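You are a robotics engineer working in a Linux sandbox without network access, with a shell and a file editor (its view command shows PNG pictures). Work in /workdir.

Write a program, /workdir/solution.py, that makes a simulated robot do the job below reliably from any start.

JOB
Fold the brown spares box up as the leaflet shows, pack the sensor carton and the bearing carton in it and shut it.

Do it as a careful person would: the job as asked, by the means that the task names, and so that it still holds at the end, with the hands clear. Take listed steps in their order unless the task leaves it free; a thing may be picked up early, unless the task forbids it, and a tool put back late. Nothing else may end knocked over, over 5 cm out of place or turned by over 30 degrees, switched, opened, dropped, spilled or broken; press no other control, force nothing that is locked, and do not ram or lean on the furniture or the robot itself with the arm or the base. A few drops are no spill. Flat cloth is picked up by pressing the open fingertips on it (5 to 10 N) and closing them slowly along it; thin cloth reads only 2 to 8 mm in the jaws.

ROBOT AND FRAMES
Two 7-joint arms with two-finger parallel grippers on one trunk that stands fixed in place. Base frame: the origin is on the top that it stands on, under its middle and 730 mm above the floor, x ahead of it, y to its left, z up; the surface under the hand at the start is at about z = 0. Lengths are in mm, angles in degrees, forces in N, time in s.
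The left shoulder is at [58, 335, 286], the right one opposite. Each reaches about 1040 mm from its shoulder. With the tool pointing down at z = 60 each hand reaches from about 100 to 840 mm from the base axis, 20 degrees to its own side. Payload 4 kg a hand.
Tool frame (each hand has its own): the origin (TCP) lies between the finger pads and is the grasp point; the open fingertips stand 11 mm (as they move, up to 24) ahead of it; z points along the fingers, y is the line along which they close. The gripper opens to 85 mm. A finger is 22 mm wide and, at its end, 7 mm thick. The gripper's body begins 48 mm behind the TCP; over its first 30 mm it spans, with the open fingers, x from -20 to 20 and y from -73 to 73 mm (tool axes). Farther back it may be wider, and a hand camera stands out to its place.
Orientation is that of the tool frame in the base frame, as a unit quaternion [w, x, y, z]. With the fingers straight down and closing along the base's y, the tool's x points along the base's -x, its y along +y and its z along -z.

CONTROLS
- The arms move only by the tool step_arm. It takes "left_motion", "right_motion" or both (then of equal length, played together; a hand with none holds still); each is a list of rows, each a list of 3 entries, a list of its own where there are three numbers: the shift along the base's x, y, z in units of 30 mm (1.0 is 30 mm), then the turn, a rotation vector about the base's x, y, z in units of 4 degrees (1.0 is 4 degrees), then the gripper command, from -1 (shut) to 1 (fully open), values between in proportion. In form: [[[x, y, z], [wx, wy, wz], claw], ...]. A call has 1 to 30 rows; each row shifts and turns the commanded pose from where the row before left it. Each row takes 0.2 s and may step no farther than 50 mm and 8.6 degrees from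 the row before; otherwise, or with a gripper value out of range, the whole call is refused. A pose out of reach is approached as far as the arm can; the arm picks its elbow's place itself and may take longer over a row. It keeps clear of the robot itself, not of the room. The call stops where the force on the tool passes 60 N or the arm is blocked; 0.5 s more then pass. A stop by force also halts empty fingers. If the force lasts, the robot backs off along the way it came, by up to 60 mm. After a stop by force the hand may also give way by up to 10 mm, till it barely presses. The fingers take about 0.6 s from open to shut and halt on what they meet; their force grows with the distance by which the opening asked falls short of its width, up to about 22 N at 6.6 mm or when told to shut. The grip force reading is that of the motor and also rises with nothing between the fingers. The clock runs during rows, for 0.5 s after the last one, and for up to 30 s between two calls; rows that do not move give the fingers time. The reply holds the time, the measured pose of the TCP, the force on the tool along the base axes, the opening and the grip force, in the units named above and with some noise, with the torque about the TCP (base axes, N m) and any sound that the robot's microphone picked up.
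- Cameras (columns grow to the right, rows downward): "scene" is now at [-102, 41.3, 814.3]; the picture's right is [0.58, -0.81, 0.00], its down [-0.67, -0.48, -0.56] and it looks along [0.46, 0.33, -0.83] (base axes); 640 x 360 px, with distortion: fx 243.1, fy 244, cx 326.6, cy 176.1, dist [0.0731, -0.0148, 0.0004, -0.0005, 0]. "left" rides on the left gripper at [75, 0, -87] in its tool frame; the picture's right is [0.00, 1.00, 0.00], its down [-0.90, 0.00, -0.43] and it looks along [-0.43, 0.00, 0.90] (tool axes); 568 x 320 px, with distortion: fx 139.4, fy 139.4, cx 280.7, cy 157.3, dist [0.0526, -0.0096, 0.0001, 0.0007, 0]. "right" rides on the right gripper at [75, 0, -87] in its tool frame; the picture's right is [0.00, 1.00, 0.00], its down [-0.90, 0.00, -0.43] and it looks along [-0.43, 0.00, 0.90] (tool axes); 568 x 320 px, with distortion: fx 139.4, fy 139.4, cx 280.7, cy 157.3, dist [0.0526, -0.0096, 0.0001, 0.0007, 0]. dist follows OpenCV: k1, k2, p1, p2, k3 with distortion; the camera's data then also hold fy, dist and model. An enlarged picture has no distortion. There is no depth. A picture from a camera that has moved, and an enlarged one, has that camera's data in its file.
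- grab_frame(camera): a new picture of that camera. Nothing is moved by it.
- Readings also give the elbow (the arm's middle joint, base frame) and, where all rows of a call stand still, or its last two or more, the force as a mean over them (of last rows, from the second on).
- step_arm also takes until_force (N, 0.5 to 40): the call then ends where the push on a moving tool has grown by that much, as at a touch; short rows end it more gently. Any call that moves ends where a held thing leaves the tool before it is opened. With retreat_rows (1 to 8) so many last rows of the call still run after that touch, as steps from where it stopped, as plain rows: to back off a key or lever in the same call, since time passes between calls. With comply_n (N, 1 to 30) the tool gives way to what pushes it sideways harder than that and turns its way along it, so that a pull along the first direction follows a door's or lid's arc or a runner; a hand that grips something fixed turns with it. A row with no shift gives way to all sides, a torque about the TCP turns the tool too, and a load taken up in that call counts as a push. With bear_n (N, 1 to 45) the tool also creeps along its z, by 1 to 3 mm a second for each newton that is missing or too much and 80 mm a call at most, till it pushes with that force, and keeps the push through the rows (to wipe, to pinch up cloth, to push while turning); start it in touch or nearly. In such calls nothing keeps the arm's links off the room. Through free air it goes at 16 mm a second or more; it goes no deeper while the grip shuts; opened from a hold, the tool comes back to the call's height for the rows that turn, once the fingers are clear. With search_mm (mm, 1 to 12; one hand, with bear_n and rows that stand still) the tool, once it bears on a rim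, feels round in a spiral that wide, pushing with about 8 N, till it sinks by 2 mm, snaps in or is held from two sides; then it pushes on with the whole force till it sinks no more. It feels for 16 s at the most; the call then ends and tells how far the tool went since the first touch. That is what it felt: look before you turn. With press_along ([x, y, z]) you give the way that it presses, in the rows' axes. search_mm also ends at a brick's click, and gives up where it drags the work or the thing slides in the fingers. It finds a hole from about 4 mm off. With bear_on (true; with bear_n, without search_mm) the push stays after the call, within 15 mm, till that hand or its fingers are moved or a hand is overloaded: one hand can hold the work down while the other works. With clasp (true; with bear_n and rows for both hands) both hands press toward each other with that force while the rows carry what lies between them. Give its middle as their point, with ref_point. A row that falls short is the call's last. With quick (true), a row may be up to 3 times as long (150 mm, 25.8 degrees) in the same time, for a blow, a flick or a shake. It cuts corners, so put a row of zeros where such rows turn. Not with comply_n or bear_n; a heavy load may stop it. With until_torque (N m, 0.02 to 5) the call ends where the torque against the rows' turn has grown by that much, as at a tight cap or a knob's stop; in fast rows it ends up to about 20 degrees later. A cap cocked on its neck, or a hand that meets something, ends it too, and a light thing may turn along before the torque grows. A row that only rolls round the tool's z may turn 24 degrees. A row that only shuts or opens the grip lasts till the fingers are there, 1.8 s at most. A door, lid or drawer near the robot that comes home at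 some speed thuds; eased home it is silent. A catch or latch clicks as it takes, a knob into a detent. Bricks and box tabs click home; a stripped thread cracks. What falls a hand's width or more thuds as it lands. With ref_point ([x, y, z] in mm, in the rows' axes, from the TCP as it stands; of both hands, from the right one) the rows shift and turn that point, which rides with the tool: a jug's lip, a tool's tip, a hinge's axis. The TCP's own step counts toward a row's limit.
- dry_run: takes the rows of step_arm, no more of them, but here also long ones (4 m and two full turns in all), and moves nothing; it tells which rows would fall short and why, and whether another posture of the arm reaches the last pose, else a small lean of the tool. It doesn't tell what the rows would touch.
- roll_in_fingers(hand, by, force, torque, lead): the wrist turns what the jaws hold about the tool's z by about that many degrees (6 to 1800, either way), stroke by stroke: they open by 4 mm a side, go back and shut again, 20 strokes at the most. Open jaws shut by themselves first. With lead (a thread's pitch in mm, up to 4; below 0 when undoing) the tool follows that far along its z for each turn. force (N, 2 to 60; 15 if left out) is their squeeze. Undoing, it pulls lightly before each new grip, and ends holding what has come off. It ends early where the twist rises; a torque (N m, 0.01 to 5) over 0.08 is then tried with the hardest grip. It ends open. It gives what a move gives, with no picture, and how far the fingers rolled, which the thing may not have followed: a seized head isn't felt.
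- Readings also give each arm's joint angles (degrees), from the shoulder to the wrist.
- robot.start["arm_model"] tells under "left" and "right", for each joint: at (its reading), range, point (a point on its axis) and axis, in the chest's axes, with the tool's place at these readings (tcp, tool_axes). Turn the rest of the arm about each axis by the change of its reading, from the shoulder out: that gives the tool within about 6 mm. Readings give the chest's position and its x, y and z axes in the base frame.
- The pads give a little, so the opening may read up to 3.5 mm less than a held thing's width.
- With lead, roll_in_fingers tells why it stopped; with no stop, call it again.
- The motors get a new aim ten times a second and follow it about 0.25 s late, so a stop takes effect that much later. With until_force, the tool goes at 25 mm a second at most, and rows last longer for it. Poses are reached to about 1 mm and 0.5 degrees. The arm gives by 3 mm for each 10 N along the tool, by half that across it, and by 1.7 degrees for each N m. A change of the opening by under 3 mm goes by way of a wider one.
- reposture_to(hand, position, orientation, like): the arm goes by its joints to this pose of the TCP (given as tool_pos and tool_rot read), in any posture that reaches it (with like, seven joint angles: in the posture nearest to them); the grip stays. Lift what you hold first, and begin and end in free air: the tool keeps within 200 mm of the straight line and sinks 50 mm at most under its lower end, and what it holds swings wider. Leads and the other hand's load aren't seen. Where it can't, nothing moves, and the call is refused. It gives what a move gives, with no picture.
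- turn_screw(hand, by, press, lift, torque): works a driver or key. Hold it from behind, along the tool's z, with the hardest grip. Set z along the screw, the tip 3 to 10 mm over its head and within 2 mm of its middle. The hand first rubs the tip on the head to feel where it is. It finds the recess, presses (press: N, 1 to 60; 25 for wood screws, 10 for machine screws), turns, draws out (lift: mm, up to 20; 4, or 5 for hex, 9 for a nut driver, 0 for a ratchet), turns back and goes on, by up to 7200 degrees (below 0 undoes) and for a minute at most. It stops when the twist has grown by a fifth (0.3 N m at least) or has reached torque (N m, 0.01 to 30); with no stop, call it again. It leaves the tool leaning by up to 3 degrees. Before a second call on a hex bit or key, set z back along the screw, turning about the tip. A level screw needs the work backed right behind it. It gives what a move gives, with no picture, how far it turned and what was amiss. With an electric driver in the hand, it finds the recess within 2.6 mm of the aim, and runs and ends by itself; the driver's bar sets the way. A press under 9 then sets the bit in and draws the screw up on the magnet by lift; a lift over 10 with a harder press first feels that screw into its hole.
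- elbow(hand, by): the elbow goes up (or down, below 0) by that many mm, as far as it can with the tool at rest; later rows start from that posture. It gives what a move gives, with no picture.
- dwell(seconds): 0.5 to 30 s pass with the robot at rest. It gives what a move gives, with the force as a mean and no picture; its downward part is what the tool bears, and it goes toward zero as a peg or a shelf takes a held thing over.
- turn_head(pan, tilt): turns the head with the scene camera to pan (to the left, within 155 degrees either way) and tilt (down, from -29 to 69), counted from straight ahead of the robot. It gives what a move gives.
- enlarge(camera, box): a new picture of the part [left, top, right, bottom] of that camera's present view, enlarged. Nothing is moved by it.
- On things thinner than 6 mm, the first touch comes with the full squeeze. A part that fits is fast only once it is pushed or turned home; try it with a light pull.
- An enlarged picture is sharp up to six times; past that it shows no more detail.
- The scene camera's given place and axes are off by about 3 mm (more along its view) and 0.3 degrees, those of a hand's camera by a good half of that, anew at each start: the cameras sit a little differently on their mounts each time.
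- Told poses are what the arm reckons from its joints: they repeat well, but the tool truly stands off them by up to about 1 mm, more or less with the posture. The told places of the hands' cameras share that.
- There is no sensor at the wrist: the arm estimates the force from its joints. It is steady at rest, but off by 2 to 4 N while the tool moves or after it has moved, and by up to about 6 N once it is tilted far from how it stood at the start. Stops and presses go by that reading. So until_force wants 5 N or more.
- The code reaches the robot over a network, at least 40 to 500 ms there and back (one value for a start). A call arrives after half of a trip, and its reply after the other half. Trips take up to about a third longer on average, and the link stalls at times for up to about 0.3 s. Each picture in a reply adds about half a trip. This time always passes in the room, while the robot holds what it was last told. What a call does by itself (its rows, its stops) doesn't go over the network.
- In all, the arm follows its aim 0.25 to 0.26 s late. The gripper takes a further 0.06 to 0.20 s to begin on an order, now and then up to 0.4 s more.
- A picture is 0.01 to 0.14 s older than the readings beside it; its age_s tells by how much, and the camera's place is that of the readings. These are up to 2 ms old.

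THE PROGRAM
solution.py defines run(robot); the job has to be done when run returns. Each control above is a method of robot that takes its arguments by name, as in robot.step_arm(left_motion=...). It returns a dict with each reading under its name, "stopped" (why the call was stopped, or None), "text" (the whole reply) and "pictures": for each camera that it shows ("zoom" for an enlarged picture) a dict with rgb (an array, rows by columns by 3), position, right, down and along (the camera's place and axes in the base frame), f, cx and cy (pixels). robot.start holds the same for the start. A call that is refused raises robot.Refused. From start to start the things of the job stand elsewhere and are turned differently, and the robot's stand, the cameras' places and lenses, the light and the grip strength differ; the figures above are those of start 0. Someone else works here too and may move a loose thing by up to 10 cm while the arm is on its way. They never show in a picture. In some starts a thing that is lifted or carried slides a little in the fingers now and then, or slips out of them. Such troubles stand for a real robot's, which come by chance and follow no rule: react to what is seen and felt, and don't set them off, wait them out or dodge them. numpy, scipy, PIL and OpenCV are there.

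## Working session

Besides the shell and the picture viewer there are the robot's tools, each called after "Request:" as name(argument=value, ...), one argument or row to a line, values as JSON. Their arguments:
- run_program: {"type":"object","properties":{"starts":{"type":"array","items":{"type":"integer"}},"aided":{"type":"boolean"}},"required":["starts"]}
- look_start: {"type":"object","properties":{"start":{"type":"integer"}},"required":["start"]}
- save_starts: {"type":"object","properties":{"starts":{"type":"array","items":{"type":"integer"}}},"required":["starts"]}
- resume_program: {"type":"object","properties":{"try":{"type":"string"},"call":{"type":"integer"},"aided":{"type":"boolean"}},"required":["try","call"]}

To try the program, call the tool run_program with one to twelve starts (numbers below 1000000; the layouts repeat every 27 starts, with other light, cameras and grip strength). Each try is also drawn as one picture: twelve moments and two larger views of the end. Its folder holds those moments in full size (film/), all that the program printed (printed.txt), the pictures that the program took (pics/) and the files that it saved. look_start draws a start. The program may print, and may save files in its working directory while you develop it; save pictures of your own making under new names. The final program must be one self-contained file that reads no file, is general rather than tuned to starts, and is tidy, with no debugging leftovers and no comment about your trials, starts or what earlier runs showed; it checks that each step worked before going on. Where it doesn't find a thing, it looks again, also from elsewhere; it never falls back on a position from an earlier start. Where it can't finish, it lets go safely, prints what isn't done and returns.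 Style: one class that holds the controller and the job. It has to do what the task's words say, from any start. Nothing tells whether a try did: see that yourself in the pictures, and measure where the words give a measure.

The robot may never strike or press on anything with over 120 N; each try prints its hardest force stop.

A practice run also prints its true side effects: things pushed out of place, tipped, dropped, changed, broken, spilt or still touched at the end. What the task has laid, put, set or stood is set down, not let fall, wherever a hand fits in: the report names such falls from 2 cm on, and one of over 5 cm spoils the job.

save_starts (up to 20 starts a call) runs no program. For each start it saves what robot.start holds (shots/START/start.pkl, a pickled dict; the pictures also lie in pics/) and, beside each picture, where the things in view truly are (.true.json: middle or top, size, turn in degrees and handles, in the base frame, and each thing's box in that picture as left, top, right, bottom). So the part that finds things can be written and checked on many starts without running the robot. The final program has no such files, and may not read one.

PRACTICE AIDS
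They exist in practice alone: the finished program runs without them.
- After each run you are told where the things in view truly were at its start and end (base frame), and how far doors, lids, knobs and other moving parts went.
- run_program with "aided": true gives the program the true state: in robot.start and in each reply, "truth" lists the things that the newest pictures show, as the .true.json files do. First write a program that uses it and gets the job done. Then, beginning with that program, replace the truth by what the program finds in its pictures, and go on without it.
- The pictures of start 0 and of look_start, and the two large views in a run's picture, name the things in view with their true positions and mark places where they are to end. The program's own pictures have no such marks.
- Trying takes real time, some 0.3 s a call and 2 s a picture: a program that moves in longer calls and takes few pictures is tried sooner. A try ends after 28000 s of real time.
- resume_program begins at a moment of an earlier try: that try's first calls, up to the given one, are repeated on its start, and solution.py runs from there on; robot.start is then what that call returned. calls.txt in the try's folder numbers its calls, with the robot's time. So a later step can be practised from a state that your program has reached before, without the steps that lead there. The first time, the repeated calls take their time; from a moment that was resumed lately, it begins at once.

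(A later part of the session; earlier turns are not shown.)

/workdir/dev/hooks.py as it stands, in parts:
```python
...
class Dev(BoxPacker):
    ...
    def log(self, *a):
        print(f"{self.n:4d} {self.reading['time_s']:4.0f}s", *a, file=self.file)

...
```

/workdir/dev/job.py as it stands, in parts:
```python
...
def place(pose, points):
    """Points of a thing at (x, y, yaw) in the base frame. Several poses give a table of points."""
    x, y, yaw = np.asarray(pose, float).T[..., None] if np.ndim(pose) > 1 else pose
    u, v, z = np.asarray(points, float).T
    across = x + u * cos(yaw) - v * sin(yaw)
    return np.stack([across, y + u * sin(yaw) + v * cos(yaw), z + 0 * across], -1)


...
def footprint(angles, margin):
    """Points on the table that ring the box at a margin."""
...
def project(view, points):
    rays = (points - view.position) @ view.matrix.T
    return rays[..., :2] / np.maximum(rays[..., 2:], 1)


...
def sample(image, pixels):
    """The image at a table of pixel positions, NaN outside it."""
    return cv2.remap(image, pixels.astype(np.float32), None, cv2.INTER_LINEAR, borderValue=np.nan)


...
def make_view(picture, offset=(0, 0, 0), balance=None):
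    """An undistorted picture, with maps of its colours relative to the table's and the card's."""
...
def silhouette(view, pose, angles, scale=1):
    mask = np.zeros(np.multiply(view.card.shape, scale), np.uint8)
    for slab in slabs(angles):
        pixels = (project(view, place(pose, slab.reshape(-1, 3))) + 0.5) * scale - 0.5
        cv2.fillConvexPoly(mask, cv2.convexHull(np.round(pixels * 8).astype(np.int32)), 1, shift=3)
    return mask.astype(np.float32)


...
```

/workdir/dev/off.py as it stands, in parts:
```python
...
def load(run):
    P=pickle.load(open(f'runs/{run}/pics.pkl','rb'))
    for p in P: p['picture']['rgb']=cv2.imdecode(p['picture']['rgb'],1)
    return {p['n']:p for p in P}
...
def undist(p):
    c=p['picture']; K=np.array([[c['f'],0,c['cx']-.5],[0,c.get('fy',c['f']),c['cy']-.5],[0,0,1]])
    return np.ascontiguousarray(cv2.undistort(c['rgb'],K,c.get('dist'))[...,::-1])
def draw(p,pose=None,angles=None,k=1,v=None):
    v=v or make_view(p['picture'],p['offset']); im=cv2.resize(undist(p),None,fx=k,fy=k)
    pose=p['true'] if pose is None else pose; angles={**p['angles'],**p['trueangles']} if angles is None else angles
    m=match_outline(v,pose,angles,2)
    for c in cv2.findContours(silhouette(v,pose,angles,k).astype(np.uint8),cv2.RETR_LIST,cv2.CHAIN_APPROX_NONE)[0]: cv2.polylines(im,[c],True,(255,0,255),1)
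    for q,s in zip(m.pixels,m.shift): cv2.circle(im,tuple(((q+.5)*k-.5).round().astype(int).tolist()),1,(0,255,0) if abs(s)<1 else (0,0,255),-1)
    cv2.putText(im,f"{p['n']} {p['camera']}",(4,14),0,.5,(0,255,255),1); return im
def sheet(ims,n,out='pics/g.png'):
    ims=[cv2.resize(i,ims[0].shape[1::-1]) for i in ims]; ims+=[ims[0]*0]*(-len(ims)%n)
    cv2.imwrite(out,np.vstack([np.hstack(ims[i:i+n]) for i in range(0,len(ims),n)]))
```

```bash
cd /workdir && sed -n 380,720p dev/parts/c_job.py
```

```text
            self.go(hand, *map(behind, range(142, end + 1, 7)), step=3)
        self.wait(5)
        self.go(hand, *map(behind, np.linspace(end, min(105, end - 45), 5)), step=15)
        self.shift(hand, outward * 35 + UP * 10, step=15)

    def fold(self, hand, name, middle, length, axes, end, folded):
        """Folds a panel that lies on the table. Folded tells where the hinges then come to rest."""
        hinge, outward = np.array([*middle, 0.]), PANELS[name][2]
        for attempt in range(4):
            felt = self.bite(hand, hinge, outward, length, axes) if self.angles[name] < 25 else 0
            if felt is not None or attempt:
                self.sweep(hand, hinge + outward * (felt or 0), outward, length, axes, end)
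            self.look(hand, [{name: 0}, {name: 30}, folded])
            if self.angles[name] == folded[name]:
                return
        raise RuntimeError(f'the {name} does not stay up')

    def fold_sides(self):
        """Each side is bent right over, so that it springs back to upright. That splays its ears."""
        for hand, sign in SIGN.items():
            self.hold(OTHER[hand], -32 * sign, 0)
            self.fold(hand, f'{hand} side', (86.3 * sign, 0), 48, attitude(0), 170,
                      {f'{hand} side': 94, f'{hand} front ear': -43, f'{hand} back ear': -43})

    def fold_ear(self, hand, end, height, lean):
        """Sweeps an ear round the corner of its side and well past square."""
        name = f'{hand} {end} ear'
        out, ahead = U * SIGN[hand], PANELS[name][2]

        def behind(angle):
            along, normal = ahead * cos(angle) - out * sin(angle), out * cos(angle) + ahead * sin(angle)
            gap = CARD / 2 + 8 * abs(sin(angle)) + 10 * abs(cos(angle))
            return self.at(out * 86.3 + ahead * 63 + UP * height + along * 30 + normal * gap, attitude(0, lean), opening=0)

        for _ in range(3):
            self.travel({hand: behind(-65)}, 85)
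            self.go(hand, *map(behind, range(-50, 141, 10)), step=10)
            self.wait(4)
            self.go(hand, *map(behind, range(140, 59, -20)), (behind(60)[0] + 55 * UP, None, None), step=15)
            self.look(hand, [{name: angle} for angle in (-43, 84)])
            if self.angles[name] == 84:
                self.angles[f'{hand} side'] = 90
                return
        raise RuntimeError(f'the {name} does not stay in')

    def square_side(self, hand):
        """Pushes a side in till its front ear lies on the floor of the box."""
        sign = SIGN[hand]

        def outside(angle):
            return self.at([sign * (87.8 + 34 * cos(angle)), -20, 35], attitude(0, (5 * sign, 0)),
                           [-FINGER_HALF_WIDTH * sign, 0, finger_length(0)], 0)

        self.travel({hand: outside(62)}, 85)
        self.go(hand, outside(93), outside(93), outside(62), step=4)

    def fold_front_ears(self):
        for hand in reversed(HANDS):
            if self.pressing != OTHER[hand]:
                self.hold(OTHER[hand], -32 * SIGN[hand], 0)
            self.fold_ear(hand, 'front', 8, (7 * SIGN[hand], -7))
            self.square_side(hand)

    def roll_front(self):
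        """With the inner wall's edge between the open jaws, rolls the three front panels up and over."""
        def jaws(v, z, lean, opening):
            axes = attitude(0, (0, -lean))
            return self.at([10, v, z], axes, [0, np.sign(axes[1, 1]) * opening / 2, finger_length(opening)], opening)

        self.travel({'left': jaws(-181, 25, 27, 50)})
        self.go('left', jaws(-181, -22, 27, 50), jaws(-158, -22, 31, 50), step=15)
        for way in ((-152, 5, 33, 50), (-140, 22, 33, 50), (-117, 45, 36, 50), (-92, 64, 42, 50), (-68, 74, 48, 50),
                    (-45, 72, 48, 50), (-32, 58, 38, 47), (-28, 42, 22, 44), (-34, 26, 8, 35), (-45, 18, 0, 23)):
            self.go('left', jaws(*way), step=8, twist=3)
        self.go('left', jaws(-58, 18, 0, 10), step=8)

    def lock_front(self):
        """Squeezes the wall while lifting it, so that its tabs clear the floor, then presses them home."""
        self.grip('left', 0)
        for _ in range(9):
            self.shift('left', [0, -0.9, 2])
            if self.width('left') < 11:
                break
        squeezed = self.width('left') < 12.5
        self.shift('left', [0, 0, 21 - self.tip('left', [0, 0, finger_length(0)])[2]], step=2.5)
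        self.grip('left', 25)
        self.shift('left', [0, 0, 60])
        if not squeezed:
            return False
        self.heard = ''
        self.travel({'left': self.at([10, -59, 58], attitude(0), opening=0)}, 0)
        self.go('left', *[self.at([10, -59, z], attitude(0)) for z in (40, 40, 40)], step=3)
        self.shift('left', [0, 0, 44])
        return 'click' in self.heard

    def fold_front(self):
        self.hold('right', -10, 30, (-10, 20), 90)
        self.roll_front()
        for _ in range(3):
            locked = self.lock_front()
            self.look('left', [{}, FRONT_ROLLED])
            if not self.angles['front wall']:
                self.roll_front()
            elif locked:
                return
            else:
                self.travel({'left': self.at([10, -56, 20], attitude(0), opening=45)})
        raise RuntimeError('the tabs of the front wall do not click home')

    def fold_back_ears(self):
        wrists = [('left', (115, 69)), ('left', (110, 50)), ('right', (-40, 345))]
        self.slide_to(self.best_place((400, 245, 92), (self.table_edge - 125, self.table_edge - 55), wrists))
        self.unpinch()
        for hand in reversed(HANDS):
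            self.hold(OTHER[hand], -32 * SIGN[hand], -15)
            self.fold_ear(hand, 'back', 14, (10, -8) if hand == 'left' else (-7, 7))

    def crease_lid(self):
        """The flap is left short of square: its spring against the front wall keeps the lid shut."""
        self.hold('right', -35, 150)
        self.fold('left', 'left wing', (82, 172), 40, attitude(0, (0, -18)), 177, {'left wing': 101})
        self.hold('left', 25, 135, (15, -15))
        self.fold('right', 'right wing', (-82, 185), 40, attitude(0), 177, {'right wing': 101})
        self.hold('left', -25, 140, (20, -20))
        self.fold('right', 'flap', (-30, 238), 39, attitude(90), 115, {'flap': 61})

    def lift_lid(self):
        """Breaks the back wall's crease by lifting lid and wall as one, held by a wing."""
        axes = turn(V, 7) @ attitude(90, (0, 35))
        hinge, wing = np.array([-82, 66.5, CARD / 2]), turn(V, 7) @ [0, 108, 31]

        def on_wing(angle, back=0, opening=None):
            swing = turn(U, angle)
            return self.at(hinge + swing @ (wing - axes[:, 2] * back), swing @ axes, [0, 0, 0], opening)

        self.travel({'right': on_wing(0, 45, 36)}, 110)
        self.go('right', on_wing(0), step=15)
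        self.grip('right', 0)
        lifted = self.width('right') > 1.5 and self.go('right', *map(on_wing, range(3, 60, 3)))
        if lifted:
            self.wait(3)
        self.grip('right', 30)
        position, tool = self.aim['right']
        self.go('right', (position - 45 * tool[:, 2], None, None))

    def behind_lid(self, wall):
        """The right finger under the lid's far edge, with the lid in line with the back wall."""
        axes = attitude(90, (-10, np.interp(wall, [10, 45], [19, 25])))
        point = on_lid(-30, wall, 0, 124.5) - 25 * np.array([0, sin(25), cos(25)])
        if wall == 0:
            point = [-30, 251, 8]
        return self.at(point, axes, toe(axes, V), 0)

    def against_lid(self, wall, lid, along, lean=25, share=0, opening=0):
        """The right finger on the lid's outside. With share the hand turns from side-on to closing along V."""
        axes = attitude(90 - 90 * share, (12 * share - 12, lean))
        normal = np.array([0, sin(wall + lid), -cos(wall + lid)])
        facing = np.clip(20 * normal @ axes, -1, 1)
        contact = [-FINGER_HALF_WIDTH * facing[0], -(6 + opening / 2) * facing[1], finger_length(opening)]
        return self.at(on_lid(20 * share - 30, wall, lid, along), axes, contact, opening)

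    def raise_back_wall(self):
        wrists = [('right', (-86, 358)), ('right', (-10, 294))]
        self.slide_to(self.best_place((385, 255, 105), (self.table_edge - 135, self.table_edge - 70), wrists))
        for _ in range(4):
            if not self.angles['back wall']:
                self.lift_lid()
            else:
                self.travel({'right': self.behind_lid(0)}, 170)
                self.go('right', *map(self.behind_lid, range(10, 66, 5)), step=10)
                self.go('right', self.against_lid(75, 5, 90), self.against_lid(85, 8, 75), self.against_lid(93, 12, 60), step=8)
                self.wait(5)
                self.go('right', self.against_lid(75, 0, 85), *map(self.behind_lid, range(60, 19, -10)), step=15)
            self.look('right', [{'back wall': angle} for angle in (0, 15, 25, 37, 45, 53)], 220)
            if self.angles['back wall'] > 30:
                self.unpinch()
                return
        raise RuntimeError('the back wall does not stay up')

    # --------------------------------------------------------------- packing

    def in_box(self, pose, margin):
        u, v, _ = unplace(self.box, np.array([pose[0], pose[1], 0]))
        return abs(u) < 85 + margin and abs(v) < 62 + margin

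    def locate(self, name):
        """Measures a carton from straight above, after finding it from farther up if need be."""
        overviews = [(320, 480, 340), (330, 330, 280), (220, 600, 260), (400, 200, 280)]
        for _ in range(10):
            near = self.cartons.pop(name, None)
            if near is not None:
                outward = azimuth(near[:2] - SHOULDER['left'][:2])
                axes = attitude(outward, reachable_lean('left', near[:2] - 20 * turn(UP, outward)[:2, 0]))
                self.travel({'left': touching([*near[:2], 215], axes, [75, 0, -87], OPEN)}, 130)
                view = self.close_view('left', self.view('left'), np.array([*near[:2], 20]), 110)
            elif overviews:
                spot = np.array(overviews.pop(0), float)
                self.travel({'left': (spot, attitude(0), 0)}, 200)
                view = self.close_view('left', self.view('left'), spot * [1, 1, 0], 0.7 * spot[2])
            else:
                break
            carton = find_carton(view, name, CARD if near is not None and self.in_box(near, 0) else 0)
            if carton:
                self.cartons[name] = carton.pose
                if near is not None and carton.misfit < 9 and np.linalg.norm((carton.pose - near)[:2]) < 15:
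                    return carton.pose
        raise RuntimeError(f'the {name} is not to be seen')

    def pick(self, name, pose):
        """Grips a carton across its length. False if it has been moved or the grip missed."""
        length = CARTONS[name][0]
        outward = azimuth(pose[:2] - SHOULDER['left'][:2])
        camera = outward + (pose[2] - outward) % 180 - 90
        cramped = np.linalg.norm(pose[:2] - SHOULDER['left'][:2]) < WRIST_NEAREST
        axes = attitude(camera, reachable_lean('left', pose[:2]) if cramped else (0, 0))
        opening = min(OPEN, length + 20)
        height = 5 + CARD * self.in_box(pose, 0) + abs(axes[2, :2]) @ [FINGER_HALF_WIDTH, opening / 2]

        def over(rise):
            return touching([*pose[:2], height + rise], axes, [0, 0, finger_length(length - 6)], opening)

        self.travel({'left': over(55)}, 110)
        again = find_carton(self.view('left'), name)
        if again and np.linalg.norm((again.pose - pose)[:2]) > 12:
            return False
        self.go('left', over(25), step=15)
        if self.go('left', over(0), step=5, until_force=10):
            self.grip('left', 0)
            if abs(self.width('left') - length + 1.5) < 5:
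                if not cramped:
                    self.carrying = name
                    return True
                ahead = np.sqrt((WRIST_NEAREST + 15) ** 2 - (pose[1] - SHOULDER['left'][1]) ** 2)
                self.go('left', (self.aim['left'][0] + U * (SHOULDER['left'][0] + ahead - pose[0]), None, None), step=10)
            self.grip('left', opening)
        self.shift('left', [0, 0, 60])
        return False

    def put(self, name):
        """Carries the carton low to the box, lifts it over the side and sets it down on the floor."""
        length, _, _, _, v = CARTONS[name]
        axes, level = attitude(-90), self.aim['left'][0][2]
        start = unplace(self.box, self.aim['left'][0])
        legs = [(self.at([0, v, level + 66], axes, [0, 0, 0]), level + 66)]
        if start[0] > 200:
            legs.insert(0, (self.at([195, np.clip(start[1], -40, 60), level + 36], axes, [0, 0, 0]), level + 36))
        for goal, height in legs:
            if not self.go('left', *self.route('left', goal, height), step=25) or self.width('left') < length - 10:
                break
        else:
            self.shift('left', [0, 0, -40], step=10)
            self.shift('left', [0, 0, -30], step=3, until_force=7)
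        if self.width('left') > length - 10 and self.aim['left'][0][2] > level + 30:
            raise RuntimeError(f'the way of the {name} is blocked')
        self.grip('left', min(OPEN, length + 12))
        self.carrying = None
        self.shift('left', [0, 0, 70], step=20)

    def pack(self, name):
        for _ in range(7):
            self.look('left', height=190)
            pose = self.locate(name)
            u, v, _ = unplace(self.box, carton_corners(name, pose)).T
            if abs(u).max() < 76 and -52 < v.min() and v.max() < 57:
                return
            if self.pick(name, pose):
                self.put(name)
                self.cartons[name] = self.measured('left')[0]
        raise RuntimeError(f'the {name} could not be set into the box')

    # -------------------------------------------------------------- shutting

    def astride(self, lid, back=0):
        """One right finger behind the back wall and the other on the lid."""
        slope = 90 - lid
        axes = attitude(0, (0, slope + np.degrees(np.arcsin((12 * cos(slope) - 1.5 * sin(slope)) / OPEN))))
        return self.at([-10, 68 + back, 38], axes, [0, OPEN / 2 * np.sign(axes[1, 1]), finger_length(OPEN)], OPEN)

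    def on_flap(self, lid, flap, along=25, off=CARD / 2):
        """Both left fingertips on the outside of the flap."""
        slope = 90 + lid + flap
        point = on_lid(0, 90, lid, 124.5, 0) + [0, along * cos(slope) + off * sin(slope), along * sin(slope) - off * cos(slope)]
        return self.at(point, attitude(-90, (0, -20)), [-FINGER_HALF_WIDTH, 0, finger_length(OPEN)], OPEN)

    def lower_lid(self):
        """The left hand steadies the box while the right one stands the back wall up and tips the lid forward."""
        self.travel({'left': self.at([0, -61, 62], attitude(-90, (0, -35)), [-FINGER_HALF_WIDTH, 0, finger_length(OPEN)], OPEN)})
        self.bear('left', 12)
        self.look('right', height=220)
        self.travel({'right': self.behind_lid(20)}, 220)
        self.go('right', *map(self.behind_lid, range(25, 66, 5)), step=12)
        self.go('right', *[self.against_lid(*way) for way in ((80, 8, 85), (92, 15, 70), (92, 35, 65, 22), (92, 48, 65, 22))], step=7)
        self.go('right', *[self.against_lid(91, 48, 65, 22 + 8 * share, share) for share in np.linspace(0, 1, 13)])
        self.go('right', *[self.against_lid(91, 48, 65 + 20 * share, 30, 1, OPEN * share) for share in np.linspace(0, 1, 9)])
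        self.go('right', self.astride(52, 6), self.astride(54), step=6, twist=3)
        self.go('right', self.astride(62), twist=2)
        self.release([0, -35, 25])

    def tuck_flap(self):
        """The left hand bends the flap in behind the front wall, and the right one presses the lid home."""
        self.go('left', self.on_flap(62, 55, off=25), self.on_flap(62, 55), step=12)
        self.go('left', *[self.on_flap(62, flap) for flap in range(60, 126, 5)], step=4)
        lids = np.linspace(63, 75, 7)
        self.move({'left': [self.on_flap(lid, 124, 22) for lid in lids], 'right': [self.astride(lid) for lid in lids]})
        self.shift('left', [0, -30, 15], step=6)
        self.shift('left', [40, -20, 60])
        for lid in (80, 85, 90):
            self.go('right', self.astride(lid), self.astride(lid), twist=2)
            if self.force('right')[2] > 15:
                break
        self.wait(5)
        self.go('right', self.astride(74), self.astride(74, 12), step=3, twist=2)
        self.shift('right', [0, 60, 130], step=15)

    def shut(self):
        states = [{'back wall': 89, 'lid': 92, 'flap': 90, 'left wing': 90, 'right wing': 90}]
        states += [{'back wall': wall, 'lid': lid, 'flap': 60, 'left wing': 95, 'right wing': 95}
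                   for wall, lid in ((86, 82), (80, 72), (65, 60), (52, 52), (50, 25), (45, 0))]
        for _ in range(3):
            self.look('left', height=220)
            self.lower_lid()
            self.tuck_flap()
            self.wait(3)
            self.look('right', states, 220)
            angles = self.look('left', states, 220).angles
            if angles['back wall'] + angles['lid'] > 174:
                return
        raise RuntimeError('the lid does not stay shut')


def run(robot):
    BoxPacker(robot).run()
```

```bash
cd /workdir && cat dev/hooks.py dev/off.py dev/build.sh; cat dev/x_drag.py
```

```text
# ---------------------------------------------------------------- development only
import pickle, traceback
np.set_printoptions(precision=1, suppress=True, linewidth=200)
RESCUE = True
TRUE = {n: 'brown spares box ' + n.replace('left', 'R_').replace('right', 'left').replace('R_', 'right').replace('wing', 'lid wing').replace('flap', 'lid flap') for n in PANELS if n != 'base' and 'tab' not in n}
ABBR = lambda n: ''.join(w[0] for w in n.split()).upper() if ' ' in n else n[:3].upper()


class Dev(BoxPacker):
    def __init__(self, robot):
        self.T = {}; self.file = open('log.txt', 'w', buffering=1); self.pics = []; self.n = 0; self.records = []; self.depth = 0
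        super().__init__(robot); self.note(robot.start)

    def note(self, reply):
        for t in reply.get('truth') or []:
            old = self.T.get(t['name']); self.T[t['name']] = t
            if old and t['name'] in ('brown spares box', *CARTONS) and np.linalg.norm(np.subtract(t['centre'], old['centre'])) > 12 and not self.carrying:
                self.log('   moved', t['name'], old['centre'], t['centre'], [f.name for f in traceback.extract_stack() if f.name in vars(BoxPacker)][1:3])

    def log(self, *a):
        print(f"{self.n:4d} {self.reading['time_s']:4.0f}s", *a, file=self.file)

    def call(self, control, **kw):
        r = super().call(control, **kw); self.n += 1; self.note(r)
        extra = [l[:170] for l in r['text'].split('\n') if not l.startswith(('left_', 'right_', 'chest', 'head pan', 'time_s', 'left joints', 'right joints', 'stops so'))]
        if extra and control == 'step_arm': self.log('   >>', extra)
        if control in ('grab_frame', 'enlarge'):
            self.pics.append(dict(n=self.n, control=control, camera=kw['camera'], picture={k: (cv2.imencode('.png', v)[1] if k == 'rgb' else v) for k, v in list(r['pictures'].values())[0].items()},
                                  box=None if self.box is None else np.array(self.box), angles=dict(self.angles), true=self.truepose(), trueangles=self.trueangles(), offset=self.camera_offset[kw['camera']].copy(),
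                                  cartons={c: self.T.get(c) for c in CARTONS}, stack=[f.name for f in traceback.extract_stack() if f.name in vars(BoxPacker)]))
        return r

    def truepose(self):
        b = self.T.get('brown spares box')
        if not b: return None
        P, Q = [(0, 0)], [b['centre'][:2]]
        for n, p in (('left side', (86.3, 0)), ('right side', (-86.3, 0)), ('front wall', (0, -66.5)), ('back wall', (0, 66.5))):
            if TRUE[n] in self.T: P.append(p); Q.append(self.T[TRUE[n]]['pivot'][:2])
        P, Q = np.pad(np.array(P, float), ((0, 0), (0, 1))), np.array(Q); x0 = np.array([*b['centre'][:2], b['yaw']])
        ok = np.linalg.norm(place(x0, P)[:, :2] - Q, axis=1) < 2.2
        return least_squares(lambda x: np.r_[(place(x, P[ok])[:, :2] - Q[ok]).ravel(), x[2] - b['yaw']], x0).x

    def trueangles(self): return {n: self.T[t]['now'] for n, t in TRUE.items() if t in self.T}

    def err(self, pose):
        t = self.truepose()
        return np.array([*unplace(t, np.array([*pose[:2], 0]))[:2], wrap(pose[2] - t[2])]) if t is not None else np.zeros(3)

    def state(self):
        t = self.truepose()
        return '' if t is None else ' '.join(f'{ABBR(n)}={a:.0f}' for n, a in self.trueangles().items() if abs(a) > 1.5) + f" @{t} t{self.T['brown spares box']['tilt']}"

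    def fit(self, views, guesses=({},)):
        before = dict(self.angles); r = super().fit(views, guesses); self.pics[-1]['guesses'] = guesses
        chosen = {ABBR(n): a for n, a in self.angles.items() if a != before[n]}
        self.log('   fit', self.pics[-1]['camera'], 'FAILED' if not r else f'err {self.err(r.pose)} share {r.share:.2f}', chosen or '', '|', self.state())
        if RESCUE and self.T:
            true = self.trueangles(); keys = set().union(*guesses)
            best = min(({**before, **g} for g in guesses), key=lambda a: sum(abs(a[k] - true.get(k, a[k])) for k in keys))
            if not r and np.linalg.norm(self.err(self.box)) > 15: return r
            if not r or best != self.angles or np.linalg.norm(self.err(r.pose)) > 4.5:
                self.log('   RESCUE', {ABBR(k): best[k] for k in keys}); t = self.truepose(); t[2] = self.box[2] + wrap(t[2] - self.box[2])
                self.box, self.angles = t, best
                return SimpleNamespace(pose=t, angles={**best, **true})
        return r

    def survey(self):
        super().survey(); self.log('   table edge', self.table_edge, 'cartons err', [(self.cartons[c][:2] - self.T[c]['centre'][:2]) if c in self.cartons and c in self.T else c in self.cartons for c in CARTONS],
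            'shirt', [q[:2] for q in self.T.get('orange t-shirt', {'corners': []})['corners']])

    def locate(self, name):
        try: pose = super().locate(name)
        except RuntimeError:
            if not (RESCUE and self.T): raise
            self.log('   RESCUE carton'); t = self.T[name]; return np.array([*t['centre'][:2], t['yaw']])
        t = self.T.get(name)
        if t: self.log('   carton', name, 'err', pose[:2] - t['centre'][:2], f"{(pose[2] - t['yaw'] + 90) % 180 - 90:.1f}", 'true', t['centre'], t['tilt'], 'in box', unplace(self.truepose(), np.array(t['centre'])))
        return pose


def _wrap(name):
    method = getattr(Dev, name)
    def wrapped(self, *a, **k):
        short = [x if isinstance(x, (str, int)) else '.' for x in a]
        r = method(self, *a, **k)
        self.log(name, *short, '->', r, ' '.join(f"{h[0]}:F{np.array(self.reading[h + '_force'])} w{self.width(h)}" for h in HANDS), '|', self.state())
        return r
    setattr(Dev, name, wrapped)


for _n in 'best_place drag calibrate hold pinch slide_to bite sweep fold fold_ear square_side roll_front lock_front lift_lid raise_back_wall pick put lower_lid tuck_flap shut'.split(): _wrap(_n)


def run(robot):
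    job = Dev(robot)
    try:
        (globals().get('RESUME') or Dev.run)(job)
    except Exception:
        print(traceback.format_exc()[-900:]); job.log(traceback.format_exc())
    finally:
        job.log('offsets', job.camera_offset); print('END', job.reading['time_s'], job.state())
        pickle.dump(job.pics, open('pics.pkl', 'wb'))
import sys,pickle; sys.path.insert(0,'dev')
exec(open('dev/parts/a_geometry.py').read()+open('dev/parts/b_vision.py').read())
np.set_printoptions(precision=1,suppress=True,linewidth=200)
def load(run):
    P=pickle.load(open(f'runs/{run}/pics.pkl','rb'))
    for p in P: p['picture']['rgb']=cv2.imdecode(p['picture']['rgb'],1)
    return {p['n']:p for p in P}
def err(p,pose): return np.array([*unplace(p['true'],np.array([*pose[:2],0]))[:2],wrap(pose[2]-p['true'][2])])
def undist(p):
    c=p['picture']; K=np.array([[c['f'],0,c['cx']-.5],[0,c.get('fy',c['f']),c['cy']-.5],[0,0,1]])
    return np.ascontiguousarray(cv2.undistort(c['rgb'],K,c.get('dist'))[...,::-1])
def draw(p,pose=None,angles=None,k=1,v=None):
    v=v or make_view(p['picture'],p['offset']); im=cv2.resize(undist(p),None,fx=k,fy=k)
    pose=p['true'] if pose is None else pose; angles={**p['angles'],**p['trueangles']} if angles is None else angles
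    m=match_outline(v,pose,angles,2)
    for c in cv2.findContours(silhouette(v,pose,angles,k).astype(np.uint8),cv2.RETR_LIST,cv2.CHAIN_APPROX_NONE)[0]: cv2.polylines(im,[c],True,(255,0,255),1)
    for q,s in zip(m.pixels,m.shift): cv2.circle(im,tuple(((q+.5)*k-.5).round().astype(int).tolist()),1,(0,255,0) if abs(s)<1 else (0,0,255),-1)
    cv2.putText(im,f"{p['n']} {p['camera']}",(4,14),0,.5,(0,255,255),1); return im
def sheet(ims,n,out='pics/g.png'):
    ims=[cv2.resize(i,ims[0].shape[1::-1]) for i in ims]; ims+=[ims[0]*0]*(-len(ims)%n)
    cv2.imwrite(out,np.vstack([np.hstack(ims[i:i+n]) for i in range(0,len(ims),n)]))
#!/bin/bash
cd /workdir; cat dev/parts/a_geometry.py dev/parts/b_vision.py dev/parts/c_job.py > dev/job.py
if [ "$1" = final ]; then cp dev/job.py solution.py; else cat dev/job.py dev/hooks.py $1 > solution.py; fi
python3 -c "import ast;ast.parse(open('solution.py').read())"


def RESUME(s):
    s.box = s.truepose(); s.opening = {h: 0 for h in HANDS}
    def trial(tag, pts, d, dyaw, lean=12, press=3, step=8, cam=90, parts=1):
        s.note(s.call('grab_frame', camera='right')); s.box = s.truepose(); p0 = s.box.copy(); n = parts * (int(max(np.hypot(*d), abs(dyaw) * 2) / step / parts - .01) + 1)
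        poses = np.linspace(p0, p0 + [*d, dyaw], n + 1); paths = {}
        P = sorted(pts, key=lambda p: -place(poses[n // 2], [*p, 0])[1])
        for h, p in zip(HANDS, P):
            paths[h] = []
            for q in place(poses, [[*p, 0]])[:, 0]:
                ax = attitude(cam, reachable_lean(h, q, [0, lean * SIGN[h]]))
                corner = 11 * abs(ax[2, 0]) + 6 * abs(ax[2, 1])
                paths[h].append(touching(q + UP * (CARD + corner - press), ax, opening=0))
        s.travel({h: (p[0][0] + 12 * UP, p[0][1], 0) for h, p in paths.items()}, 40); s.wait(0.5)
        f0 = {h: np.array(s.reading[h + '_force']) for h in HANDS}
        def F():
            e = s.truepose() - p0; e[2] = wrap(e[2])
            return f'{e} ' + ' '.join(f"F{np.array(s.reading[h + '_force']) - f0[h]} d{s.measured(h)[0] - s.aim[h][0]} r{Rotation.from_matrix(s.measured(h)[1] @ s.aim[h][1].T).as_rotvec(degrees=True)}" for h in HANDS)
        s.move({h: p[:1] for h, p in paths.items()}, step=4); print(tag, 'cmd', d, dyaw, '\n  ', F())
        k = n // parts
        for i in range(parts):
            s.move({h: p[1 + i * k:1 + (i + 1) * k] for h, p in paths.items()}); print('  ', F())
        s.move({h: [(s.aim[h][0] + 30 * UP, None, None)] for h in HANDS})
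        s.note(s.call('grab_frame', camera='right')); e = s.truepose() - p0; e[2] = wrap(e[2]); print('   got', e)
    S = [(112, 0), (-112, 0)]
    trial('shift parts', S, (0, 40), 0, parts=4, step=5)
    trial('shift slow', S, (0, -40), 0, step=1.5)
    trial('turn parts', S, (0, 0), 20, parts=4, step=5)
    trial('turn slow', S, (0, 0), -20, step=1.5)
    trial('x shift', S, (-30, 0), 0, step=4)
    trial('x shift hard', S, (30, 0), 0, step=4, press=8)
```

```bash
cd /workdir && grep -n "fit\|RESCUE\|calibrate\|offsets\|moved" runs/037_start18/log.txt | cut -c1-200 | tail -30; cat > /tmp/e.py <<'E'
exec(open('dev/off.py').read())
P=load('037_start18')
ns=[n for n in P if n>=66][:8]
print(ns)
ims=[]
for n in ns[:4]:
    p=P[n]; v=make_view(p['picture'],p['offset'])
    print(n,p['camera'],v.balance)
    ims+= [draw(p), cv2.cvtColor((np.nan_to_num(v.card)*255).astype(np.uint8),cv2.COLOR_GRAY2BGR)]
sheet(ims,2)
E
python3 /tmp/e.py
```

```text
1:   3    5s    fit right err [ 2.9 -0.1 -0.1] share 0.78  |  @[ 233.   321.1 -139.8] t0
4:   7   19s    moved brown spares box [233.0, 321.0, 2.0] [235.0, 347.0, 2.0] ['run', 'lay_blank']
6:  10   22s    fit right err [2.  0.9 0.1] share 0.78  |  @[ 235.   346.8 -160.8] t0
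9:  14   32s    moved brown spares box [235.0, 347.0, 2.0] [245.0, 361.0, 2.0] ['run', 'lay_blank']
10:  14   32s    moved sensor carton [351.0, 516.0, 10.0] [369.0, 519.0, 10.0] ['run', 'lay_blank']
12:  17   35s    fit right err [1.5 0.9 0.1] share 0.83  |  @[245.4 360.2 178. ] t0
15:  21   45s    moved sensor carton [370.0, 519.0, 10.0] [415.0, 517.0, 10.0] ['run', 'lay_blank']
17:  24   48s    fit right err [0.6 2.3 0.2] share 0.82  |  @[253.8 359.6 158.8] t0
20:  28   58s    moved brown spares box [254.0, 360.0, 2.0] [292.0, 349.0, 2.0] ['run', 'lay_blank']
22:  31   61s    fit right err [-0.4  1.9  0.1] share 0.76  |  @[292.2 349.  133.5] t0
25:  35   71s    moved brown spares box [292.0, 349.0, 2.0] [301.0, 295.0, 2.0] ['run', 'lay_blank']
27:  38   74s    fit right err [-1.9  1.6 -0.1] share 0.78  |  @[301.4 293.8  98.9] t0
30:  42   83s    moved brown spares box [301.0, 294.0, 2.0] [353.0, 254.0, 2.0] ['run', 'lay_blank']
32:  45   86s    fit right err [-1.9  1.4 -0.1] share 0.58  |  @[354.  252.4  86.1] t0
35:  49   96s    moved brown spares box [354.0, 252.0, 2.0] [354.0, 330.0, 2.0] ['run', 'lay_blank']
37:  52   99s    fit right err [-2.2  0.9 -0.1] share 0.70  |  @[354.  330.2  75.2] t0
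40:  56  109s    moved brown spares box [354.0, 330.0, 2.0] [348.0, 257.0, 2.0] ['run', 'lay_blank']
42:  59  112s    fit right err [-1.8  1.8  0.1] share 0.59  |  @[347.2 255.2  95.7] t0
46:  66  123s    fit right err [-2.1  1.7 -0.1] share 0.82  |  @[353.4 252.2  89.8] t0
49:  69  128s    fit right err [-1.3 -4.3  0. ] share 0.73  |  @[353.4 252.2  89.8] t0
50:  79  155s    fit left FAILED  |  @[353.4 252.2  89.8] t0
51:  79  155s    RESCUE {}
52:  79  155s calibrate left -> None l:F[-0.2 -2.  -1.8] w0.0 r:F[-0.5 -0.6 -0.2] w0.0 |  @[353.4 252.2  89.8] t0
54:  86  172s offsets {'left': array([0., 0., 0.]), 'right': array([0., 0., 0.]), 'scene': array([0., 0., 0.])}
[66, 67, 69, 71, 73, 76, 79, 81]
66 right (0.135000000000001, 0.4750000000000013, 0.0142319081351161)
67 left (0.15500000000000103, 0.5250000000000014, 0.00879988819360733)
69 right (0.125000000000001, 0.49500000000000133, 0.013688459992408752)
71 left (0.06500000000000095, 0.40500000000000125, 0.02438332512974739)
```

View /workdir/pics/g.png

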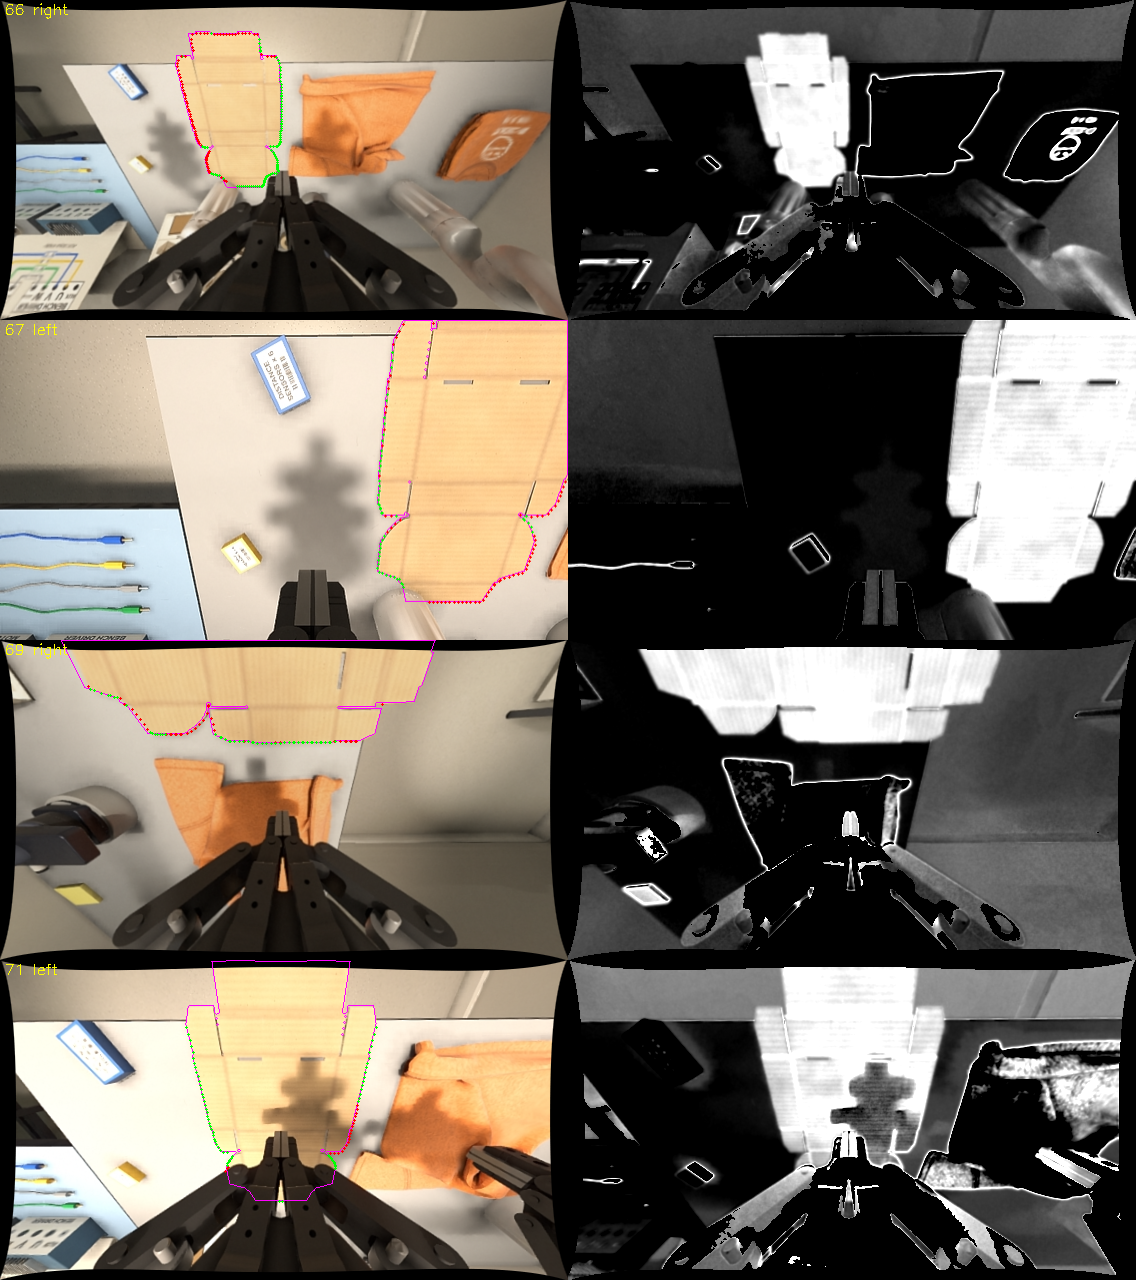

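```bash
cd /workdir && cat > /tmp/e.py <<'E'
exec(open('dev/off.py').read())
P=load('037_start18')
for n in (66,71,73,76,79):
    p=P[n]; v=make_view(p['picture'],p['offset']); im=undist(p)[...,::-1].astype(float)
    m=cv2.erode(silhouette(v,p['true'],p['trueangles']),np.ones((7,7)))>0
    px=im[m]; print(n,p['camera'],'mean',im.mean().round(), np.round(v.balance,2))
    for lo in range(60,255,30):
        q=px[(px[:,1]>=lo)&(px[:,1]<lo+30)]
        if len(q)>30:
            r,g,b=np.median(q,0); print('    card',len(q),r,g,b,'R/B %.2f G/B %.2f'%(np.log(r/b),np.log(g/b)))
    ring=place(p['true'],footprint({},10)); ring=ring[ring[:,0]<450]
    q=sample(im.astype(np.float32),project(v,ring)[None])[0]; q=q[q[:,2]>60]
    for lo in range(60,256,50):
        w=q[(q[:,1]>=lo)&(q[:,1]<lo+50)]
        if len(w)>2:
            r,g,b=np.median(w,0); print('    table',len(w),int(r),int(g),int(b),'R/B %.2f G/B %.2f'%(np.log(r/b),np.log(g/b)))
ims=[]
for n in (73,76,79):
    p=P[n]; v=make_view(p['picture'],p['offset'])
    ims+= [draw(p), cv2.cvtColor((np.nan_to_num(v.card)*255).astype(np.uint8),cv2.COLOR_GRAY2BGR)]
sheet(ims,2)
E
python3 /tmp/e.py
```

```text
66 right mean 121.0 [0.1 0.5 0. ]
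    card 58 208.5 173.0 126.0 R/B 0.50 G/B 0.32
    card 5155 242.0 205.0 148.0 R/B 0.49 G/B 0.33
    card 5892 247.0 213.0 154.0 R/B 0.47 G/B 0.32
    table 3 162 139 112 R/B 0.37 G/B 0.21
    table 25 202 188 174 R/B 0.15 G/B 0.08
    table 39 228 216 199 R/B 0.13 G/B 0.08
71 left mean 149.0 [0.1 0.4 0. ]
    card 359 104.0 84.0 63.0 R/B 0.50 G/B 0.29
    card 2075 139.0 107.0 72.0 R/B 0.66 G/B 0.40
    card 2484 175.0 135.0 91.0 R/B 0.65 G/B 0.39
    card 801 204.0 162.0 110.0 R/B 0.62 G/B 0.39
    card 993 243.0 198.0 141.0 R/B 0.54 G/B 0.34
    card 17379 255.0 232.0 167.0 R/B 0.42 G/B 0.33
    card 3591 255.0 242.0 177.0 R/B 0.37 G/B 0.31
    table 8 162 145 126 R/B 0.25 G/B 0.13
    table 3 202 189 174 R/B 0.15 G/B 0.08
    table 31 255 251 232 R/B 0.09 G/B 0.08
73 left mean 145.0 [0.3 0.7 0.1]
    card 160 111.0 85.5 58.0 R/B 0.65 G/B 0.39
    card 2509 143.0 108.0 74.0 R/B 0.66 G/B 0.38
    card 2301 176.0 135.0 91.0 R/B 0.66 G/B 0.39
    card 1549 202.0 158.0 106.0 R/B 0.64 G/B 0.40
    card 1606 247.0 198.0 140.0 R/B 0.57 G/B 0.35
    card 11162 254.0 232.0 167.0 R/B 0.42 G/B 0.33
    card 13711 255.0 244.0 178.0 R/B 0.36 G/B 0.32
    table 7 152 141 127 R/B 0.18 G/B 0.10
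    table 18 184 170 156 R/B 0.16 G/B 0.09
    table 38 254 251 233 R/B 0.09 G/B 0.07
76 left mean 132.0 [0.1 0.7 0. ]
    card 222 108.0 83.0 57.0 R/B 0.64 G/B 0.38
    card 4053 141.0 107.0 73.0 R/B 0.66 G/B 0.38
    card 4949 175.0 136.0 92.0 R/B 0.64 G/B 0.39
    card 1350 207.0 163.0 111.0 R/B 0.62 G/B 0.38
    card 1518 247.0 198.0 139.0 R/B 0.57 G/B 0.35
    card 12860 255.0 229.0 165.0 R/B 0.44 G/B 0.33
    card 3570 255.0 243.0 177.0 R/B 0.37 G/B 0.32
    table 6 154 143 129 R/B 0.18 G/B 0.10
    table 32 254 243 225 R/B 0.12 G/B 0.08
79 left mean 158.0 [0.  0.6 0. ]
    card 149 82.0 70.0 57.0 R/B 0.36 G/B 0.21
    card 425 115.0 105.0 93.0 R/B 0.21 G/B 0.12
    card 2552 179.0 138.0 93.0 R/B 0.65 G/B 0.39
    card 3784 207.0 163.0 110.0 R/B 0.63 G/B 0.39
    card 1099 242.0 194.0 135.0 R/B 0.58 G/B 0.36
    card 1862 254.0 230.0 165.0 R/B 0.43 G/B 0.33
    card 7265 255.0 254.0 186.0 R/B 0.32 G/B 0.31
    table 9 156 144 130 R/B 0.19 G/B 0.11
    table 8 193 173 156 R/B 0.21 G/B 0.10
    table 30 255 254 239 R/B 0.06 G/B 0.06
```

View /workdir/pics/g.png

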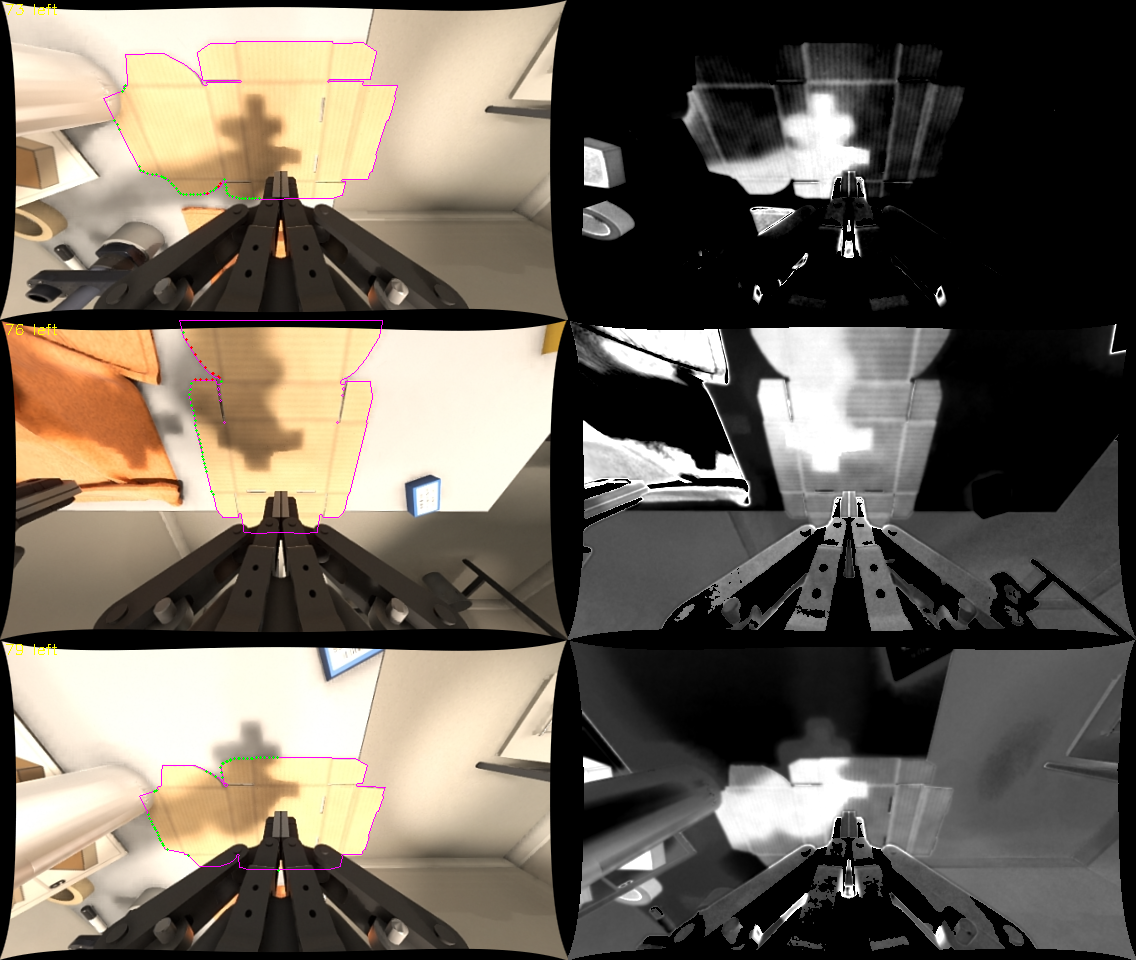

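```bash
cd /workdir && ls shots | tr '\n' ' '; cat > /tmp/e.py <<'E'
exec(open('dev/off.py').read())
import glob,os
for s in sorted(map(int,os.listdir('shots'))):
    d=pickle.load(open(f'shots/{s}/start.pkl','rb'))
    print(s,end=': ')
    for c in ('left','right'):
        im=d['pictures'][c]['rgb']; print(c[0],'mean %3.0f p90'%im.mean(),np.percentile(im.reshape(-1,3),90,axis=0).astype(int),end='  ')
    print()
for r in ('037_start18','037_start4','037_start0','037_start6'):
    P=load(r); print(r,[(n,p['camera'][0]+p['control'][0],int(p['picture']['rgb'].mean()),int(np.percentile(p['picture']['rgb'][...,1],90))) for n,p in list(P.items())[-9:]])
E
python3 /tmp/e.py
```

```text
0 1 10 11 12 13 14 15 16 17 18 19 2 20 21 22 23 24 25 26 3 4 5 6 7 8 9 0: l mean 112 p90 [208 188 180]  r mean 111 p90 [228 197 158]  
1: l mean 117 p90 [209 190 178]  r mean 124 p90 [224 194 177]  
2: l mean 111 p90 [174 172 187]  r mean 102 p90 [203 171 155]  
3: l mean 130 p90 [219 202 195]  r mean 103 p90 [203 174 152]  
4: l mean  97 p90 [169 161 161]  r mean  88 p90 [168 159 154]  
5: l mean 143 p90 [253 232 219]  r mean 112 p90 [226 193 178]  
6: l mean 108 p90 [186 169 167]  r mean 112 p90 [214 180 168]  
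7: l mean 102 p90 [194 177 169]  r mean  89 p90 [202 160 142]  
8: l mean 113 p90 [185 173 181]  r mean  84 p90 [158 140 141]  
9: l mean  97 p90 [165 159 160]  r mean  95 p90 [183 157 154]  
10: l mean 125 p90 [222 206 194]  r mean 134 p90 [248 218 203]  
11: l mean 132 p90 [212 200 207]  r mean 125 p90 [216 195 187]  
12: l mean  95 p90 [181 162 147]  r mean  92 p90 [183 153 133]  
13: l mean  99 p90 [177 165 168]  r mean 110 p90 [202 175 170]  
14: l mean 124 p90 [229 197 182]  r mean 131 p90 [245 201 180]  
15: l mean 113 p90 [197 189 193]  r mean 141 p90 [255 254 253]  
16: l mean 120 p90 [214 192 177]  r mean 101 p90 [193 158 140]  
17: l mean 100 p90 [153 159 167]  r mean 105 p90 [195 170 163]  
18: l mean 151 p90 [255 254 238]  r mean 113 p90 [234 208 167]  
19: l mean 108 p90 [192 187 185]  r mean 106 p90 [195 171 161]  
20: l mean  89 p90 [166 151 149]  r mean 105 p90 [192 171 170]  
21: l mean  99 p90 [167 166 160]  r mean 101 p90 [206 172 158]  
22: l mean 111 p90 [191 179 177]  r mean 109 p90 [196 182 182]  
23: l mean 113 p90 [201 188 179]  r mean  96 p90 [193 168 151]  
24: l mean 114 p90 [184 178 180]  r mean 117 p90 [223 188 176]  
25: l mean 133 p90 [251 215 195]  r mean 160 p90 [255 254 214]  
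26: l mean 119 p90 [202 189 195]  r mean 104 p90 [205 183 187]  
037_start18 [(66, 'rg', 134, 213), (67, 'le', 189, 232), (69, 'rg', 129, 200), (71, 'lg', 165, 255), (73, 'lg', 160, 246), (76, 'lg', 147, 249), (79, 'lg', 174, 255), (81, 'rg', 124, 204), (83, 'rg', 118, 199)]
037_start4 [(290, 'le', 136, 156), (292, 'lg', 110, 164), (303, 'lg', 96, 159), (305, 'lg', 96, 166), (306, 'le', 99, 142), (308, 'lg', 111, 182), (312, 'rg', 93, 159), (334, 'rg', 93, 157), (336, 'lg', 109, 176)]
037_start0 [(17, 'rg', 107, 178), (18, 'le', 128, 159), (20, 'rg', 122, 193), (22, 'lg', 120, 189), (24, 'lg', 112, 174), (27, 'lg', 119, 196), (30, 'lg', 117, 180), (32, 'rg', 111, 188), (34, 'rg', 103, 182)]
037_start6 [(18, 'rg', 111, 172), (19, 'le', 142, 169), (21, 'rg', 120, 180), (23, 'lg', 116, 178), (25, 'lg', 103, 159), (28, 'lg', 115, 183), (31, 'lg', 116, 179), (33, 'rg', 106, 171), (35, 'rg', 103, 166)]
```

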